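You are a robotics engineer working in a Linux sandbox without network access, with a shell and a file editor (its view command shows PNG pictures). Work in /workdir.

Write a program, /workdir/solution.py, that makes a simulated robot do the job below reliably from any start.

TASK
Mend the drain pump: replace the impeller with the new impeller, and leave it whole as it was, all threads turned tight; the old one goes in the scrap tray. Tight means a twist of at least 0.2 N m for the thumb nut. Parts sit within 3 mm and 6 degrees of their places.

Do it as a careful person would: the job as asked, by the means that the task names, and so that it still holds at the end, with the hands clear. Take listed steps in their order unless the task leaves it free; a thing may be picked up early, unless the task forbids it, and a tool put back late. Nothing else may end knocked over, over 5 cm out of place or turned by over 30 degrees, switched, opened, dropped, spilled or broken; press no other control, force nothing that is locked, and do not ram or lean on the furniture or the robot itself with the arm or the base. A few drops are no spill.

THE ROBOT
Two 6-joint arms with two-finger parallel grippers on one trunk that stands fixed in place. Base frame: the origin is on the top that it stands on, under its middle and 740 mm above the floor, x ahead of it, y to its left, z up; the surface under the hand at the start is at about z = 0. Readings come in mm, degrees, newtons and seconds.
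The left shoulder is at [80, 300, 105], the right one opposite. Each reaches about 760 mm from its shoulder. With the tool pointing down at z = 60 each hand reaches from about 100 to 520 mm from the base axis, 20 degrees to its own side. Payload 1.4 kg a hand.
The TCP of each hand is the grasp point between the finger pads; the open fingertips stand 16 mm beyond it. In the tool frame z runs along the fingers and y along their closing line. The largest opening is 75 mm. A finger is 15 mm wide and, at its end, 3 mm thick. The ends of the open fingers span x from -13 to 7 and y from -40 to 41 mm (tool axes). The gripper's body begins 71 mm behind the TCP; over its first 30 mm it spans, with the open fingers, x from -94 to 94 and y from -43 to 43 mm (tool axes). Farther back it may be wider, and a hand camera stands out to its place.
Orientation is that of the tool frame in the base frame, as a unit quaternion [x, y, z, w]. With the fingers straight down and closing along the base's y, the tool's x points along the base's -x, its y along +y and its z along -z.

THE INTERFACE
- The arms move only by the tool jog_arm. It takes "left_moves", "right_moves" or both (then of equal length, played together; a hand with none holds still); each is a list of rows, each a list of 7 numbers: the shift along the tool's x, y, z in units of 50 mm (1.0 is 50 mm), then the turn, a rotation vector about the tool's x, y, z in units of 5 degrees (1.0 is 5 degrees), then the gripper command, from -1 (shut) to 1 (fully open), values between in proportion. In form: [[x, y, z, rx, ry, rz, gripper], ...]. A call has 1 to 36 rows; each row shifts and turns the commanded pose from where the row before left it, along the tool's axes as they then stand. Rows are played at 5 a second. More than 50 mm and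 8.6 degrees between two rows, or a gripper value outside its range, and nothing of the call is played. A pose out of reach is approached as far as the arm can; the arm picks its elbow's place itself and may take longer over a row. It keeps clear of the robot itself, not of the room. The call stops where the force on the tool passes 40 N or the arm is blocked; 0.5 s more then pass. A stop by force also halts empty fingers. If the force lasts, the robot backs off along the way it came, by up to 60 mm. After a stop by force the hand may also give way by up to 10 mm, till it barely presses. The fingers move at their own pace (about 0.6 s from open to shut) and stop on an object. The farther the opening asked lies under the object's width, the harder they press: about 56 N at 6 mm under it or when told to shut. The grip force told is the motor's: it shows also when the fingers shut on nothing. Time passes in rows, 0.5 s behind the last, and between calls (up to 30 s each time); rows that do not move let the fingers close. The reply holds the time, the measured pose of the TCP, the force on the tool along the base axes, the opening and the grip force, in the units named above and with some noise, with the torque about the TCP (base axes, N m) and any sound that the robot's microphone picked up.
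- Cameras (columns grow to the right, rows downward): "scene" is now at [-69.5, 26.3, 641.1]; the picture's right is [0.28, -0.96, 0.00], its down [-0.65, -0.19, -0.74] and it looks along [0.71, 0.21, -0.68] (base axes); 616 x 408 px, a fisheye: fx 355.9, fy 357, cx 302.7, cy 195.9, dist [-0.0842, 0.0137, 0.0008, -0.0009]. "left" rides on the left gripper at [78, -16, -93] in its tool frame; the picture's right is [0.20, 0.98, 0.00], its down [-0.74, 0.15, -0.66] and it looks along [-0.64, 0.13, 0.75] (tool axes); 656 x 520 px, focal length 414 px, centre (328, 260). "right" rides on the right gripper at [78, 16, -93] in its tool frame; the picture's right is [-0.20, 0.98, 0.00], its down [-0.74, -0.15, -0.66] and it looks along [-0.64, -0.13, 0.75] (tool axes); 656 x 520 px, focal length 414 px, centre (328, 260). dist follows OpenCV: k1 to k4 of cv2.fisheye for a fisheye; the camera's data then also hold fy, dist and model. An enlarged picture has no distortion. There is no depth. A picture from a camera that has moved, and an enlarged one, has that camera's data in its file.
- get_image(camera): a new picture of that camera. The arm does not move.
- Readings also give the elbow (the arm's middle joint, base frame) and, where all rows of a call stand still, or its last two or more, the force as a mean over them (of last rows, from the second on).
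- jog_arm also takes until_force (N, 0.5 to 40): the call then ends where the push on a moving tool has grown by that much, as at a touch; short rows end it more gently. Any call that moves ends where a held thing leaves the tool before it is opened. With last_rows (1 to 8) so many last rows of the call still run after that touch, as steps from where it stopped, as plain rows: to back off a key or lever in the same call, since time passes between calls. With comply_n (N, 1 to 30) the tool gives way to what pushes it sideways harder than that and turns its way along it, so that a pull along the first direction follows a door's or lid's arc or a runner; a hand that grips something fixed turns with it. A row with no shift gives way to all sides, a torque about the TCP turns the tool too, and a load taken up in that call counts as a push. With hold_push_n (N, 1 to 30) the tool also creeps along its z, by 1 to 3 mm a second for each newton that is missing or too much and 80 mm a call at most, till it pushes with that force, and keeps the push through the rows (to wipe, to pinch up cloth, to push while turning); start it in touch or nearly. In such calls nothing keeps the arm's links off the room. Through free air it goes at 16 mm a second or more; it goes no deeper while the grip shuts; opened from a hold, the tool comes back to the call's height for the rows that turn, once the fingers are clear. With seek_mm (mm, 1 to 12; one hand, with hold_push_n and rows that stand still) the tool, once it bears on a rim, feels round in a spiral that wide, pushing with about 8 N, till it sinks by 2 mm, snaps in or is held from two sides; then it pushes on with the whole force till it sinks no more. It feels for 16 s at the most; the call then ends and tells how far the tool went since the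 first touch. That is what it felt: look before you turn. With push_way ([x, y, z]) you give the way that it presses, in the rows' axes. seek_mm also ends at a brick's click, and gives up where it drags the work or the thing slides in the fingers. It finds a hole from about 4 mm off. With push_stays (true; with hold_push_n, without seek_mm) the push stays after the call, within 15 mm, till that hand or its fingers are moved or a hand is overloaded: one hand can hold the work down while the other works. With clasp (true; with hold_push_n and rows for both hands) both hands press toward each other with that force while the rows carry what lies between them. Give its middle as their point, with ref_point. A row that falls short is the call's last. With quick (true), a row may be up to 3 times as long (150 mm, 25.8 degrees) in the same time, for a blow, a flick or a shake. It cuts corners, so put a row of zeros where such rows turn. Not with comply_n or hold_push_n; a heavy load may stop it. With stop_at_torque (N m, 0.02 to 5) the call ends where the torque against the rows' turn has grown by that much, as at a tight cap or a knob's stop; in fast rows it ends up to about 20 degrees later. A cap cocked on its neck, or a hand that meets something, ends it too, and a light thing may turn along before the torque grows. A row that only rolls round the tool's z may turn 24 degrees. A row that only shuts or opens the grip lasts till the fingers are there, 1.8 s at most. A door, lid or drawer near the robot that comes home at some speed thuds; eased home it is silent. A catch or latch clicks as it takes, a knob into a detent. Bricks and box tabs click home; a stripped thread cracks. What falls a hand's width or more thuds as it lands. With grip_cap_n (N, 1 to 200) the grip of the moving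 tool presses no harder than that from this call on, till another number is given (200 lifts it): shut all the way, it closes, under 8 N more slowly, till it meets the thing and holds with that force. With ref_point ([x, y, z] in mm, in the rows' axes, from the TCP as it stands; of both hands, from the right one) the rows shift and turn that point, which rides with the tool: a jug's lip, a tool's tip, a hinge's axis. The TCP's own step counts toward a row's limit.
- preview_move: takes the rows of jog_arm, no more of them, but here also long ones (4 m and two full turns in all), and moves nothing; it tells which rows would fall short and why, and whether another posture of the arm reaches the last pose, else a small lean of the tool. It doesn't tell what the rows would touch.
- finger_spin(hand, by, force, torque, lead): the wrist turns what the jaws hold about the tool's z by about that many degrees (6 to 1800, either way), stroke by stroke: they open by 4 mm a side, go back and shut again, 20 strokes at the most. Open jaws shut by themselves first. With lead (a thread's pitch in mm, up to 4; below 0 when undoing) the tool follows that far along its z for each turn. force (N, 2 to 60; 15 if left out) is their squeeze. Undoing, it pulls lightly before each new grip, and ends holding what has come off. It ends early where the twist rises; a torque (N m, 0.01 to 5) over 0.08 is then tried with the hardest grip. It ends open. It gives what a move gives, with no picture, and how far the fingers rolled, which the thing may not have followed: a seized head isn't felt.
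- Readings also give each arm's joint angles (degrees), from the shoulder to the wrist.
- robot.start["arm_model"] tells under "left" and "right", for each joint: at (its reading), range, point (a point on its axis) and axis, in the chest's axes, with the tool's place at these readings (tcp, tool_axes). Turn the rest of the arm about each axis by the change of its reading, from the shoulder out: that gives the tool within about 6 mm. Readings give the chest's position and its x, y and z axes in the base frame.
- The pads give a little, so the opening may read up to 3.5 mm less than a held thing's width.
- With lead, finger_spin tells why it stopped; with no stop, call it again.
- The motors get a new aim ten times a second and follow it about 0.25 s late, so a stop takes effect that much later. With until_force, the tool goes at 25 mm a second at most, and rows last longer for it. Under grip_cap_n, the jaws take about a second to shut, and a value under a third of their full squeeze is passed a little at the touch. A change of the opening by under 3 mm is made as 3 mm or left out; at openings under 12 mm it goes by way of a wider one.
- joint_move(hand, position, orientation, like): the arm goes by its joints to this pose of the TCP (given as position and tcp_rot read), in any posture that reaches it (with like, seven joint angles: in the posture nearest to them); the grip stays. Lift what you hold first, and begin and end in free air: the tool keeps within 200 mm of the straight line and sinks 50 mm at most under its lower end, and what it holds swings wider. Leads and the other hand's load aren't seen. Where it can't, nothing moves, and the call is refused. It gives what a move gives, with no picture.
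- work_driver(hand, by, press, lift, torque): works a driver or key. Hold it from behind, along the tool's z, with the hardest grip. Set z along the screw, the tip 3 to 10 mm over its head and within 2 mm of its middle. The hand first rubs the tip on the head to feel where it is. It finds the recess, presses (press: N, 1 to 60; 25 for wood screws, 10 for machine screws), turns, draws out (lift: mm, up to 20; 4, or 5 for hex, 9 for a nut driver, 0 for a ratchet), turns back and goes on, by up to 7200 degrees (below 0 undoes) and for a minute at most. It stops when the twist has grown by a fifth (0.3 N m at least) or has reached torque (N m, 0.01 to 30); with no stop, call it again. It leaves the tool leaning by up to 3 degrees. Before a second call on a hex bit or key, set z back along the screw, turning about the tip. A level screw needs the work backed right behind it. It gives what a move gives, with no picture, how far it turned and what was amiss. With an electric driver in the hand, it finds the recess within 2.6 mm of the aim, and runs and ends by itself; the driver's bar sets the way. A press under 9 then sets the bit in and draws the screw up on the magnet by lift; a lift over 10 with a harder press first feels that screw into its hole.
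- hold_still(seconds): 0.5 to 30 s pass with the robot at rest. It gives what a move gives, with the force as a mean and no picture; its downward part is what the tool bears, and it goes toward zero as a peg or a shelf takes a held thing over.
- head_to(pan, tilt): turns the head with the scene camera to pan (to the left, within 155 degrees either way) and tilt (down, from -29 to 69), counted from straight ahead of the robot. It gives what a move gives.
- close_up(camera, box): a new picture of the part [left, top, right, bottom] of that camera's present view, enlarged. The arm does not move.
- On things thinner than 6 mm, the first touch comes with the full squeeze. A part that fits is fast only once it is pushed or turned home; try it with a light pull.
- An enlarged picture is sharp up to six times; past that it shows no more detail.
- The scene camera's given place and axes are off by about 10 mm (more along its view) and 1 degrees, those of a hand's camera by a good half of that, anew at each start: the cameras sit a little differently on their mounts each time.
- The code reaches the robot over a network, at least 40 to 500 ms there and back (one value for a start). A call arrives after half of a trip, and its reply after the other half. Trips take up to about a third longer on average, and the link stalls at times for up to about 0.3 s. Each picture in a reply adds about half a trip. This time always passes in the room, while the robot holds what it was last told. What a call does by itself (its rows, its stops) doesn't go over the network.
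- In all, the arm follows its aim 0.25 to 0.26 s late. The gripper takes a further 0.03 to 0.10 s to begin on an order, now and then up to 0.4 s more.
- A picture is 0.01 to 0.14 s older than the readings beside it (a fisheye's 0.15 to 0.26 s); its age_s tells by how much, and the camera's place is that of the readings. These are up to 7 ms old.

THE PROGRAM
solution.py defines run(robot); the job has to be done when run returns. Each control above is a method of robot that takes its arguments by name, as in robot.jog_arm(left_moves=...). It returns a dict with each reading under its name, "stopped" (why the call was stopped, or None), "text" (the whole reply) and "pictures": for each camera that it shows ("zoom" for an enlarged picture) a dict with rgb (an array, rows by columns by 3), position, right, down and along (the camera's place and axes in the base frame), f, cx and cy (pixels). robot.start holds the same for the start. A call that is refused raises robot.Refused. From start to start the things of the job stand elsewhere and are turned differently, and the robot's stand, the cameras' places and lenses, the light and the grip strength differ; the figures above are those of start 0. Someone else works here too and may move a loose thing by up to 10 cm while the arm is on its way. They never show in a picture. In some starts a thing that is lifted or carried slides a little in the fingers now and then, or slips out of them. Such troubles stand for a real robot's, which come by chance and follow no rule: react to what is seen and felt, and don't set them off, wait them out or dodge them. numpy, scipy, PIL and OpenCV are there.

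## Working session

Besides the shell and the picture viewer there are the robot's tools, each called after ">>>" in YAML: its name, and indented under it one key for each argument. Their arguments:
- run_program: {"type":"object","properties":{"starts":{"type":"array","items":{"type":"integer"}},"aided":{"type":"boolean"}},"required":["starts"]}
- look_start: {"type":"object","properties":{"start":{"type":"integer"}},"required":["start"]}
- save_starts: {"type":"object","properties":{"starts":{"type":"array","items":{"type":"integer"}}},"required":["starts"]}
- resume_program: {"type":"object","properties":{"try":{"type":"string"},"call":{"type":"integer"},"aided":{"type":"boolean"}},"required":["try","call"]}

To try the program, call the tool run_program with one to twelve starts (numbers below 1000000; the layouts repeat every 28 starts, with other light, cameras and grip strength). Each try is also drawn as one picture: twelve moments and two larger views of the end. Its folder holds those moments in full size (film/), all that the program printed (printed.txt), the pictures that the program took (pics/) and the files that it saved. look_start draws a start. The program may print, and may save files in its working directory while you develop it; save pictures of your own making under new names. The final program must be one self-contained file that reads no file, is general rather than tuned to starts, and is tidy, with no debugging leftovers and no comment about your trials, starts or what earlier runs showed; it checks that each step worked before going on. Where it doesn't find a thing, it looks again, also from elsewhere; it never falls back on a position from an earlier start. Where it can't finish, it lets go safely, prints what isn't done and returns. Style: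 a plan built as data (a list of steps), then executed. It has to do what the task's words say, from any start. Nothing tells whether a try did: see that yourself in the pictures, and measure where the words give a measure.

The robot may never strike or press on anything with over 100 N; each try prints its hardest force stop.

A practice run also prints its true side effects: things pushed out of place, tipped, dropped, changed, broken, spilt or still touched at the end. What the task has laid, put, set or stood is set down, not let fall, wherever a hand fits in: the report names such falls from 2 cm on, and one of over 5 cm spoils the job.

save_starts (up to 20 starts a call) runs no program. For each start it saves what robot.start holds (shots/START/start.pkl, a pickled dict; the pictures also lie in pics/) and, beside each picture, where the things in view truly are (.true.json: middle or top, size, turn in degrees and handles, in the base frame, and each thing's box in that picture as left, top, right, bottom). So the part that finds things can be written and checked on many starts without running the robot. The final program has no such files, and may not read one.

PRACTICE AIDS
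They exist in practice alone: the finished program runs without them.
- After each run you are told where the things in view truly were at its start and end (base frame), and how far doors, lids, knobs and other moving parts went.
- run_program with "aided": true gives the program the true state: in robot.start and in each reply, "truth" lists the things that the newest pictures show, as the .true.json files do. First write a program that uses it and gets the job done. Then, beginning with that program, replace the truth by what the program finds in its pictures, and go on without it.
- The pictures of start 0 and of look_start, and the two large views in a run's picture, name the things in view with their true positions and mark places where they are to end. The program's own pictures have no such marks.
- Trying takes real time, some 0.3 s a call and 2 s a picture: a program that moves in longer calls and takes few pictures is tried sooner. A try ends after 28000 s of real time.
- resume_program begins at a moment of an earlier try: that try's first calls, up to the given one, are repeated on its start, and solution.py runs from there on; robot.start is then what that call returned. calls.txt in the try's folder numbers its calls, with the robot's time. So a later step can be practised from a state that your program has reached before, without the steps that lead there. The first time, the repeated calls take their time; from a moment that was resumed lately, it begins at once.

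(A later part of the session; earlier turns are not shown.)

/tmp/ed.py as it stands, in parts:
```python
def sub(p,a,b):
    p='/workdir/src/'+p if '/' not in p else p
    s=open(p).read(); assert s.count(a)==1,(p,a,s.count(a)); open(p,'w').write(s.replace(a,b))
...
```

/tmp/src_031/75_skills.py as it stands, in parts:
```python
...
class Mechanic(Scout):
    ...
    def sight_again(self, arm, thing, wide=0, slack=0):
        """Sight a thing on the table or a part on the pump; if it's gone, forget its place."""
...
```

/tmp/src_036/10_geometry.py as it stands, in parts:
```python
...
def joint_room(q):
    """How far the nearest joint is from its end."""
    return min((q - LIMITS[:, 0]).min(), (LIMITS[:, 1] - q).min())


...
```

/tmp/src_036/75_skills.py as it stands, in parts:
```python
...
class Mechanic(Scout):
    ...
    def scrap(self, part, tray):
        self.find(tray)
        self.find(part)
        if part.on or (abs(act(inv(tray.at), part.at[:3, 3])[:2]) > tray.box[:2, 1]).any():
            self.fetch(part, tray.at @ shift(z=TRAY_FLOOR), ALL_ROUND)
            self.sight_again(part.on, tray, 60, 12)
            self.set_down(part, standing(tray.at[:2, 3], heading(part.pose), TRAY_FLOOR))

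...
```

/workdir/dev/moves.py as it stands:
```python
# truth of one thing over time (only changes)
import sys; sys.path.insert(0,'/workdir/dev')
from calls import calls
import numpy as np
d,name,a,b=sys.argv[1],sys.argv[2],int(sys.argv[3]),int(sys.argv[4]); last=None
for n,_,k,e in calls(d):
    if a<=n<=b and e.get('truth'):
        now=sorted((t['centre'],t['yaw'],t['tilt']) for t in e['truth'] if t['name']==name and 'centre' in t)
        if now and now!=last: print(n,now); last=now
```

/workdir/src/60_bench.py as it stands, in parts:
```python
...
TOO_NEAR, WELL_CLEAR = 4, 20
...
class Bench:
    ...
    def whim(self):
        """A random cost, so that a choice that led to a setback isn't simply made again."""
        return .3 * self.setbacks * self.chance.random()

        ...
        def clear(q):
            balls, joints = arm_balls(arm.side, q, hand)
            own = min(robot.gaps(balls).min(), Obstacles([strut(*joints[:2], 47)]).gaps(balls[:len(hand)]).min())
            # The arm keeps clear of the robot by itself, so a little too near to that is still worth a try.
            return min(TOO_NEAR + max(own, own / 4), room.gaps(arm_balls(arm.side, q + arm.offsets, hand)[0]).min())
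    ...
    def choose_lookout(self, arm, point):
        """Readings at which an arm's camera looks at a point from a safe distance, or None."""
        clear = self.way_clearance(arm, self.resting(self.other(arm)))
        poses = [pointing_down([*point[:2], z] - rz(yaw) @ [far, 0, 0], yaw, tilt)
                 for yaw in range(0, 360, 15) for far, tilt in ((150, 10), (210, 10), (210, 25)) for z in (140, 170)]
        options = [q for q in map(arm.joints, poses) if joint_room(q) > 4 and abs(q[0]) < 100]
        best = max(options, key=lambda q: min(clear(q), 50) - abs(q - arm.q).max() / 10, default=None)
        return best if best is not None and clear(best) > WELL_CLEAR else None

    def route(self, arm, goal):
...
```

View /tmp/a.png

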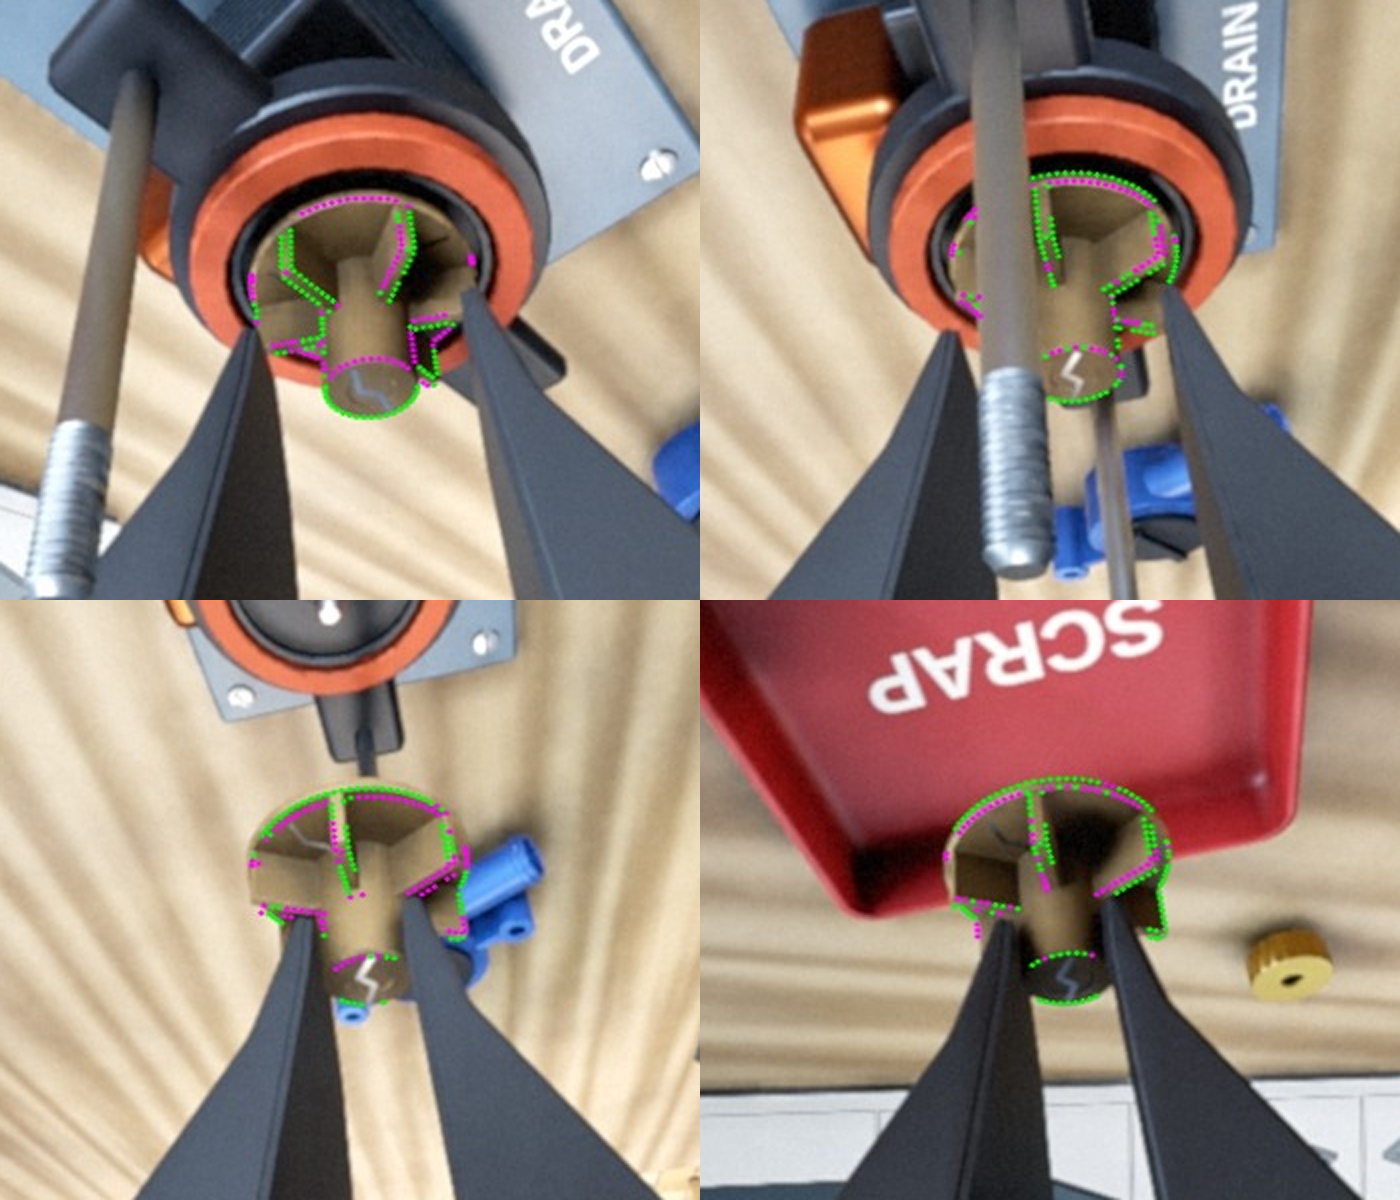

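```bash
cd /workdir && PYTHONPATH=dev python - <<'E'
from ed import *
sub('src/60_bench.py','''        options = [q for q in map(arm.joints, poses) if joint_room(q) > 4 and abs(q[0]) < 100]
        best = max(options, key=lambda q: min(clear(q), 50) - abs(q - arm.q).max() / 10, default=None)
        return best if best is not None and clear(best) > WELL_CLEAR else None
''','''        options = [(min(room, 50) - abs(q - arm.q).max() / 10 + 30 * self.whim(), q) for q in map(arm.joints, poses)
                   if joint_room(q) > 4 and abs(q[0]) < 100 and (room := clear(q)) > WELL_CLEAR]
        return max(options, key=lambda option: option[0])[1] if options else None
''')
sub('src/75_skills.py','self.sight_again(part.on, tray, 60, 12)','self.sight_again(part.on, tray, 120, 15)')
E
grep -B14 -A14 "^!! fit lint" runs/038_start56/log.txt | cut -c1-170; echo; grep -B8 -A8 "^!! run down" runs/038_start64/log.txt | cut -c1-330; echo;  grep -B6 "^!! fit new impeller: the new" runs/038_start116/log.txt | cut -c1-170; python dev/moves.py runs/038_start116 'new impeller' 0 350 | head -4
```

```text
#407 t909.6 joint_ l n0 [268.3, 255.4, 79.3] F [0.6, -0.6, 0.6] [-0.04, 0.0, 0.04] w 75.0 0.1 {'like': [11.1, -18.3, 0.0, 129.5, 54.9, 98.8, 41.1]}
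#408 get_image {'camera': 'left'}
   fit 408.1 sight score 0.89 n 412 moved [ 0.52  0.89  1.34  0.65  0.38 -0.1 ] sd [0.29 0.14 0.28 0.32 0.22 0.11] 0.5s
#409 t911.9 jog_ar l n2 [268.6, 256.4, 57.9] F [-0.1, -1.2, 1.3] [-0.03, 0.1, 0.02] w 75.0 0.1 
#410 get_image {'camera': 'left'}
   fit 410.1 sight score 0.89 n 506 moved [-0.35  0.32 -0.27  0.12  0.05 -0.  ] sd [0.21 0.1  0.18 0.22 0.15 0.09] 0.9s
#411 t914.7 jog_ar l n4 [269.2, 256.3, 25.3] F [-0.2, 0.2, 1.9] [-0.01, 0.11, 0.03] w 75.0 0.1 
#412 get_image {'camera': 'left'}
   fit 412.1 sight score 0.81 n 584 moved [-0.38 -0.11 -0.37  0.1  -0.04  0.1 ] sd [0.15 0.09 0.11 0.18 0.1  0.08] 1.2s
#413 t917.1 jog_ar l n1 [267.8, 256.5, 24.1] F [2.7, -1.1, 2.5] [0.06, 0.13, 0.01] w 55.0 50.7 
#414 t918.3 jog_ar l n1 [263.0, 257.4, 29.3] F [-0.8, -0.5, -5.4] [-0.01, -0.09, 0.06] w 55.0 49.9 
  > lift_off left lint chamber 
#415 t920.6 jog_ar l n7 [265.1, 256.5, 77.5] F [-0.2, -0.1, -3.3] [-0.06, -0.07, -0.02] w 46.9 0.0 
#416 get_image {'camera': 'left'}
!! fit lint chamber: the lint chamber is not in the fingers as it should be
  > recover
  > withdraw left
  > withdraw right
#417 get_image {'camera': 'left'}
  > search_view lint chamber left  
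#418 close_up {'camera': 'left', 'box': [49, 0, 569, 520]}
   fit 418.1 examine score 0.55 n 130 moved [-16.48  22.75   5.57   0.2    0.22 -77.96] sd [1.95 0.7  1.87 1.31 1.2  0.66] 5.3s
   fit 418.1 examine score 0.89 n 438 moved [  -1.87    0.11    1.1     0.68   -0.41 -179.8 ] sd [0.37 0.15 0.33 0.34 0.24 0.11] 2.5s
  < search_view 0.8886130199685616
  > stand_up lint chamber
  > choose_grasp lint chamber  
  < choose_grasp ['left', (array([-8.,  0., 26.]), 180)]
  > come_down left lint chamber 
#419 t927.8 jog_ar l n4 [275.2, 262.2, 82.7] F [3.2, 1.6, 1.1] [-0.05, 0.03, -0.1] w 75.0 0.1 

   fit 718.1 sight score 0.72 n 572 moved [ 0.22  0.25  0.05 -0.01 -0.07  0.07] sd [0.2  0.17 0.2  0.1  0.09 0.14] 0.8s
   fit 718.2 sight score 0.73 n 569 moved [ 0.24  0.27  0.03 -0.02 -0.07  0.08] sd [0.2  0.17 0.2  0.1  0.09 0.15] 4.0s
   fit 718.3 measure score 0.78 n 136 moved [ 1.09 -0.02 -0.43  0.03  0.06  0.  ] sd [0.28 0.4  0.38 0.28 0.29 3.  ] 0.1s
  < seat True 0.44 [([250.0, 96.0, 132.0], -127.0), ([250.0, 4.0, 133.0], 147.0)]
#719 t1391.3 jog_ar l n1 [249.6, 1.6, 147.8] F [-1.2, 0.4, 0.0] [-0.13, -0.09, -0.03] w 24.8 53.0 
#720 t1395.1 jog_ar l n8 [252.6, 9.1, 146.7] F [-5.0, 3.9, -0.3] [0.15, 0.08, 0.41] w 24.8 52.5 {'quick': True, 'stop_at_torque': 0.35}
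#721 t1396.9 jog_ar l n11 [251.8, 7.7, 147.0] F [0.7, -0.5, -0.3] [0.03, 0.03, 0.0] w 41.8 0.1 {'quick': True} left hand out of reach, approached as far as the arm can: row 1 (row 1: the arm can't take that pose from this posture; short by 0.0 mm and 3.0 degrees)
#722 t1397.7 joint_ l n0 [251.8, 7.7, 147.0] F [-0.1, 0.0, -0.2] [0.01, -0.01, 0.0] w 41.8 0.1 {'like': [57.5, 16.7, 0.0, 79.0, 81.1, 77.0, -77.2]}
!! run down second thumb nut: the left arm cannot go on this way
  > recover
  > withdraw left
#723 t1398.9 jog_ar l n3 [250.7, 8.7, 170.3] F [-2.3, 5.6, -3.0] [-0.05, -0.03, -0.04] w 41.8 0.1 
  > withdraw right
  > choose_strokes second thumb nut
  < choose_strokes ['right', 15, np.float64(65.48400510064138), np.float64(230.48400510064138), np.float64(140.48400510064138)]
  > come_down right second thumb nut 
#724 t1407.2 jog_ar l n36 [224.4, 395.3, 150.8] F [1.2, -1.1, -0.2] [0.01, 0.04, 0.01] w 41.8 0.1 

  > check_seat right  new impeller 
   fit 393.1 sight score 0.87 n 319 moved [ 1.28 -0.33  0.72  0.06 -0.12  0.12] sd [0.44 0.16 0.53 0.11 0.14 0.14] 0.9s
   fit 393.2 measure score 0.47 n 123 moved [ 0.07  0.09  0.43  0.01 -0.01  0.09] sd [0.35 0.62 0.94 0.29 0.29 1.03] 0.5s
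   fit 393.3 measure score 0.49 n 125 moved [ 0.17  0.3   0.75  0.05 -0.13  0.16] sd [0.43 0.81 1.23 0.82 0.77 1.02] 2.9s
   fit 393.4 measure score 0.49 n 125 moved [ 0.17  0.3   0.75  0.05 -0.13  0.16] sd [0.43 0.81 1.23 0.82 0.77 1.02] 2.1s
  < seat False -0.0 [([250.0, 0.0, 76.0], -180.0)]
!! fit new impeller: the new impeller is not where it was
1 [([96.0, -176.0, 12.0], -144.0, 0)]
332 [([95.0, -176.0, 21.0], -144.0, 0)]
333 [([95.0, -177.0, 67.0], -144.0, 0)]
335 [([127.0, -113.0, 73.0], 90.0, 1)]
```

```bash
cd /workdir && wc -l src/*.py && cat mk.sh && cat src/10_geometry.py src/20_shapes.py
```

```text
  153 src/10_geometry.py
  145 src/20_shapes.py
  239 src/30_vision.py
  191 src/40_arm.py
  191 src/50_things.py
  213 src/60_bench.py
  191 src/70_scout.py
  315 src/75_skills.py
   56 src/80_plan.py
 1694 total
#!/bin/bash
# mk.sh [python line] : src + logging harness (+ a line such as 'UNTIL=6' or 'RESUME="/workdir/runs/../step4.pkl"')
cd /workdir; cat src/*.py dev/dbg.py dev/full.py > solution.py; for l in "$@"; do echo "$l" >> solution.py; done
python -c "import ast;ast.parse(open('solution.py').read())"
"""Mend the drain pump: swap its impeller, scrap the old one, and close it up tight.

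Lengths are in mm and angles in degrees. A pose is a 4 x 4 matrix.
"""
from collections import namedtuple
from contextlib import suppress
from functools import lru_cache, partial
from itertools import product

import cv2
import numpy as np
from scipy.spatial.transform import Rotation


class Trouble(Exception):
    """A step did not work."""


# ---------------------------------------------------------------- geometry

def rx(angle):
    c, s = np.cos(np.radians(angle)), np.sin(np.radians(angle))
    return np.array([[1, 0, 0], [0, c, -s], [0, s, c]])


def ry(angle):
    c, s = np.cos(np.radians(angle)), np.sin(np.radians(angle))
    return np.array([[c, 0, s], [0, 1, 0], [-s, 0, c]])


def rz(angle):
    c, s = np.cos(np.radians(angle)), np.sin(np.radians(angle))
    return np.array([[c, -s, 0], [s, c, 0], [0, 0, 1]])


def frame(R=np.eye(3), p=(0, 0, 0)):
    T = np.eye(4)
    T[:3, :3], T[:3, 3] = R, p
    return T


def shift(x=0, y=0, z=0):
    return frame(p=(x, y, z))


def inv(T):
    return frame(T[:3, :3].T, -T[:3, :3].T @ T[:3, 3])


def act(T, points):
    return np.asarray(points, float) @ T[:3, :3].T + T[:3, 3]


def twist(v):
    return frame(Rotation.from_rotvec(v[3:], degrees=True).as_matrix(), v[:3])


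def untwist(T):
    return np.r_[T[:3, 3], Rotation.from_matrix(T[:3, :3]).as_rotvec(degrees=True)]


def norm(v, axis=None):
    return np.linalg.norm(v, axis=axis)


def wrap(angle, period=360):
    return (angle + period / 2) % period - period / 2


def heading(T):
    return np.degrees(np.arctan2(T[1, 0], T[0, 0]))


def lean(T):
    """The angle between a pose's z and the upright."""
    return np.degrees(np.arccos(np.clip(T[2, 2], -1, 1)))


def standing(xy, yaw=0, z=0):
    return frame(rz(yaw), (xy[0], xy[1], z))


def pointing_down(p, yaw, tilt=0):
    """A tool pose; with a tilt the fingers point away from the hand's camera."""
    return frame(rz(yaw) @ np.diag([-1., 1, -1]) @ ry(-tilt), p)


def between(A, B, mm, degrees=6):
    """Poses along the straight way from A to B, without A."""
    v = untwist(inv(A) @ B)
    n = int(np.ceil(max(norm(v[:3]) / mm, norm(v[3:]) / degrees, 1e-6)))
    return [A @ twist(v * (i + 1) / n) for i in range(n)]


# -------------------------------------------------------------- kinematics

SIDE = {'left': 1, 'right': -1}
LIMITS = np.array([[-148, 173], [-88, 118], [2, 175], [-88, 88], [2, 178], [-118, 118]], float)
UPPER_ARM, FOREARM, FOREARM_BEND, WRIST = 264.0, 252.24, 13.76, 74.0
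WRIST_TO_TCP, WRIST_MOTOR = np.array([44.2, 0, 166.2]), np.array([-70, 0, 0])


def arm_root(side):
    return np.array([60., 300 * SIDE[side], 105])


def arm_chain(side, q):
    """The tool's pose, and the places of shoulder, elbow, both wrist joints and the motor that juts out there."""
    s = SIDE[side]
    R = rz(-s * q[0])
    joints = [arm_root(side) + R @ [20, 0, 0]]
    links = (0, 0, UPPER_ARM), ry(-FOREARM_BEND) @ [0, 0, FOREARM], (0, 0, WRIST)
    for angle, link in zip(q[1:4], links):
        R = R @ ry(angle)
        joints.append(joints[-1] + R @ link)
    joints.append(joints[-1] + R @ WRIST_MOTOR)
    R = R @ rx(-s * (q[4] - 90)) @ rz(-s * q[5])
    return frame(R, joints[3] + R @ WRIST_TO_TCP), np.array(joints)


def forward(side, q):
    return arm_chain(side, q)[0]


def inverse(side, T):
    """Joint angles for a tool pose; beyond reach, the elbow's angle is out of range."""
    s, R = SIDE[side], T[:3, :3]
    w = T[:3, 3] - R @ WRIST_TO_TCP - arm_root(side)
    swing = np.degrees(np.arctan2(w[1], w[0]))
    R = rz(-swing) @ R
    yaw = np.degrees(np.arcsin(np.clip(-R[1, 2], -1, 1)))
    pitch = np.degrees(np.arctan2(R[0, 2], R[2, 2])) % 360
    R = rx(-yaw) @ ry(-pitch) @ R
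    roll = np.degrees(np.arctan2(R[1, 0], R[0, 0]))
    out = np.hypot(w[0], w[1]) - 20 - WRIST * np.sin(np.radians(pitch))
    up = w[2] - WRIST * np.cos(np.radians(pitch))
    c = (out ** 2 + up ** 2 - UPPER_ARM ** 2 - FOREARM ** 2) / (2 * UPPER_ARM * FOREARM)
    bend = np.arccos(c) if abs(c) <= 1 else -1.
    shoulder = np.degrees(np.arctan2(out, up) - np.arctan2(FOREARM * np.sin(bend), UPPER_ARM + FOREARM * c))
    elbow = np.degrees(bend) + FOREARM_BEND
    return np.array([-s * swing, shoulder, elbow, pitch - shoulder - elbow, 90 - s * yaw, -s * roll])


def joint_room(q):
    """How far the nearest joint is from its end."""
    return min((q - LIMITS[:, 0]).min(), (LIMITS[:, 1] - q).min())


def joint_steps(a, b, degrees):
    n = int(abs(b - a).max() / degrees) + 1
    return [a + (b - a) * (i + 1) / n for i in range(n)]


# ------------------------------------------------------------------ shapes

Solid = namedtuple('Solid', 'round colour R centre half')
ROD_AXES = {'x': ry(90), 'y': rx(-90), 'z': np.eye(3)}


def rod(colour, radius, low, high, at=(0, 0), axis='z'):
    centre = np.insert(np.array(at, float), 'xyz'.index(axis), (low + high) / 2)
    return Solid(True, colour, ROD_AXES[axis], centre, np.array([radius, radius, (high - low) / 2]))


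def block(colour, x, y, z, R=np.eye(3)):
    spans = np.array([x, y, z], float)
    return Solid(False, colour, R, R @ spans.mean(1), (spans[:, 1] - spans[:, 0]) / 2)


def strut(a, b, radius):
    """A rod from one point to another."""
    way = np.subtract(b, a)
    R = rz(np.degrees(np.arctan2(way[1], way[0]))) @ ry(np.degrees(np.arccos(way[2] / norm(way))))
    return Solid(True, 'robot', R, np.add(a, b) / 2, np.array([radius, radius, norm(way) / 2]))


def both(size):
    return -size, size


def hole(radius, z, at=(0, 0)):
    return rod('black', radius, z, z + .05, at)


def moved(shape, T):
    return [s._replace(R=T[:3, :3] @ s.R, centre=act(T, s.centre)) for s in shape]


def grown(shape, mm):
    return [s._replace(half=s.half + mm) for s in shape]


def bounds(shape):
    """The lowest and highest x, y and z of a shape."""
    corners = np.array([s.centre + way * (abs(s.R) @ s.half) for s in shape for way in both(1)])
    return np.c_[corners.min(0), corners.max(0)]


def impeller(colour):
    vanes = [block(colour, both(18.5), both(1), (0, 12), rz(angle)) for angle in (30, 90, 150)]
    return [rod(colour, 18.9, 0, 1.8), rod(colour, 7.2, 0, 23.8), *vanes]


# Each shape stands on z = 0, with the line of the pump's two studs along x.
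STUD, STUD_TOP = 46, 138
BASE = [
    block('slate', both(75), both(49.9), (0, 4.5)),
    block('black', both(29.9), both(22.1), (4.5, 33)),
    block('copper', both(18), (22, 42.8), (8.7, 39.6)),
    rod('black', 17, 33, 52.5),
    rod('black', 32.9, 52.5, 59.1),
    block('black', both(55.2), both(10.1), (53.6, 58.7)),
    rod('orange', 29.1, 59.1, 64.1),
    hole(23.2, 64.1),
    rod('steel', 2.9, 64.1, 77.3),
    *[rod('steel', 4, 4.5, 6.2, (x, y)) for x in both(65.5) for y in both(40.2)],
    *[rod('steel', 2.6, 58.7, 137.1, (x, 0)) for x in both(STUD)]]
VOLUTE = [
    rod('grey', 27.9, 0, 30),
    block('grey', both(40), both(1.5), (0, 30)),
    rod('grey', 9.3, 0, 65.7, (18.5, 13.6), 'x'),
    *[rod('grey', 8, 0, 30, (x, 0)) for x in both(STUD)],
    *[hole(3.4, 30, (x, 0)) for x in both(STUD)],
    hole(9.2, 30)]
CHAMBER = [
    rod('blue', 27.6, 0, 26.1),
    block('blue', both(40), both(1.5), (0, 28.7)),
    rod('blue', 9.4, -67.5, 0, (-18.2, 14.2), 'x'),
    rod('black', 20.4, 26.1, 29.9),
    block('black', both(2.8), both(17.8), (29.9, 33.4)),
    *[rod('blue', 8, 0, 29.9, (x, 0)) for x in both(STUD)],
    *[hole(3.4, 29.9, (x, 0)) for x in both(STUD)]]
NUT = [rod('brass', 12.7, 5.4, 15), rod('brass', 7.1, 0, 5.4), hole(3, 15), hole(3, -.05)]
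TRAY_FLOOR = 4
TRAY = [
    block('red', both(53), both(48), (0, TRAY_FLOOR)),
    *[rod('red', 6, 0, 21.5, (x, y)) for x in both(49) for y in both(44)],
    *[block('red', (52.5, 55), both(44), (0, 21.5), rz(angle)) for angle in (0, 180)],
    *[block('red', both(49), (47.5, 50), (0, 21.5), rz(angle)) for angle in (0, 180)]]
LEAFLET = [block('white', both(210), (0, 2), (0, 306), rx(-30)), block('white', both(210), (4, 193), (0, 2))]

# What the robot keeps its hands out of: the mast, its foot and the feet of the arms.
MAST = strut((33, 0, 0), (-188, 0, 600), 28)
STAND = [
    MAST,
    rod('robot', 60, -50, 70, (-8, 0)),
    *[rod('robot', 67, -50, 135, (60, y)) for y in both(300)],
    *[rod('robot', 52, y - 110, y + 110, (60, 25), 'y') for y in both(300)]]

# The outer front edge and the inner back edge of a finger; y counts from its pad.
FINGER_EDGES = (
    np.array([[5.4, 3.53, 14], [5.38, 4.59, 8], [5.4, 6.01, 0], [5.32, 7.45, -8], [5.62, 10.31, -16],
              [5.56, 14.6, -26], [5.6, 18.75, -36], [5.54, 22.99, -46]]),
    np.array([[-9.17, .06, 14], [-21.84, .37, 0], [-34.64, 1.33, -14], [-47.53, 2.17, -28]]))


# ------------------------------------------------------------ keeping clear

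class Obstacles:
    def __init__(self, solids):
        self.round, _, self.R, self.centre, self.half = (np.array(column) for column in zip(*solids))

    def gaps(self, balls):
        """How far each ball, given as x, y, z and radius, is from the nearest solid."""
        p = abs((balls[:, :3] - self.centre[:, None]) @ self.R)
        p[self.round, :, 0] = p[self.round, :, 1] = norm(p[self.round, :, :2], 2)
        d = p - self.half[:, None]
        d[self.round, :, 1] = -np.inf
        return (norm(np.maximum(d, 0), 2) + np.minimum(d.max(2), 0)).min(0) - balls[:, 3]


@lru_cache(None)
def hand_balls(side, opening):
    """Balls that fill a hand and its camera, in the tool's frame."""
    balls = [(x, y, -92, 22) for x in (-74, -44, -14) for y in both(22)]
    balls += [(-44, 0, -130, 45), (20, 0, -92, 22), (52, -10 * SIDE[side], -95, 22), (87, -18 * SIDE[side], -104, 24)]
    balls += [(x, y, -63, 6) for x in range(-100, 1, 20) for y in both(opening / 2 + 19)]
    for z, thickness in (16, 3), (8, 5), (0, 6), (-10, 8), (-22, 12), (-36, 18), (-52, 24):
        back, r = -7 - .9 * (17 - z), thickness / 2
        balls += product(np.linspace(back + r, 5.4 - r, int(2 - back / 14)), both(opening / 2 + r), [z], [r])
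    return np.array(balls, float)


def arm_balls(side, q, hand):
    """The balls of a hand, followed by those of its arm, and the places of the arm's joints."""
    T, joints = arm_chain(side, q)
    along, radii = [.65, 1, 1.25, 1.5, 1.75, 2, 3, 3.5, 4], [40, 55, 42, 40, 40, 48, 42, 40, 40]
    links = [np.interp(along, range(5), column) for column in joints.T]
    return np.r_[np.c_[act(T, hand[:, :3]), hand[:, 3]], np.c_[(*links, radii)]], joints


def arm_solids(side, q):
    T, joints = arm_chain(side, q)
    links = [strut(a + .15 * (a - b), b + .15 * (b - a), 48) for a, b in zip(joints[:-1], joints[1:])]
    return [*links, *moved([block('robot', (-105, 110), both(55), (-150, -60)),
                            block('robot', (-70, 6), both(60), (-60, 18))], T)]
```

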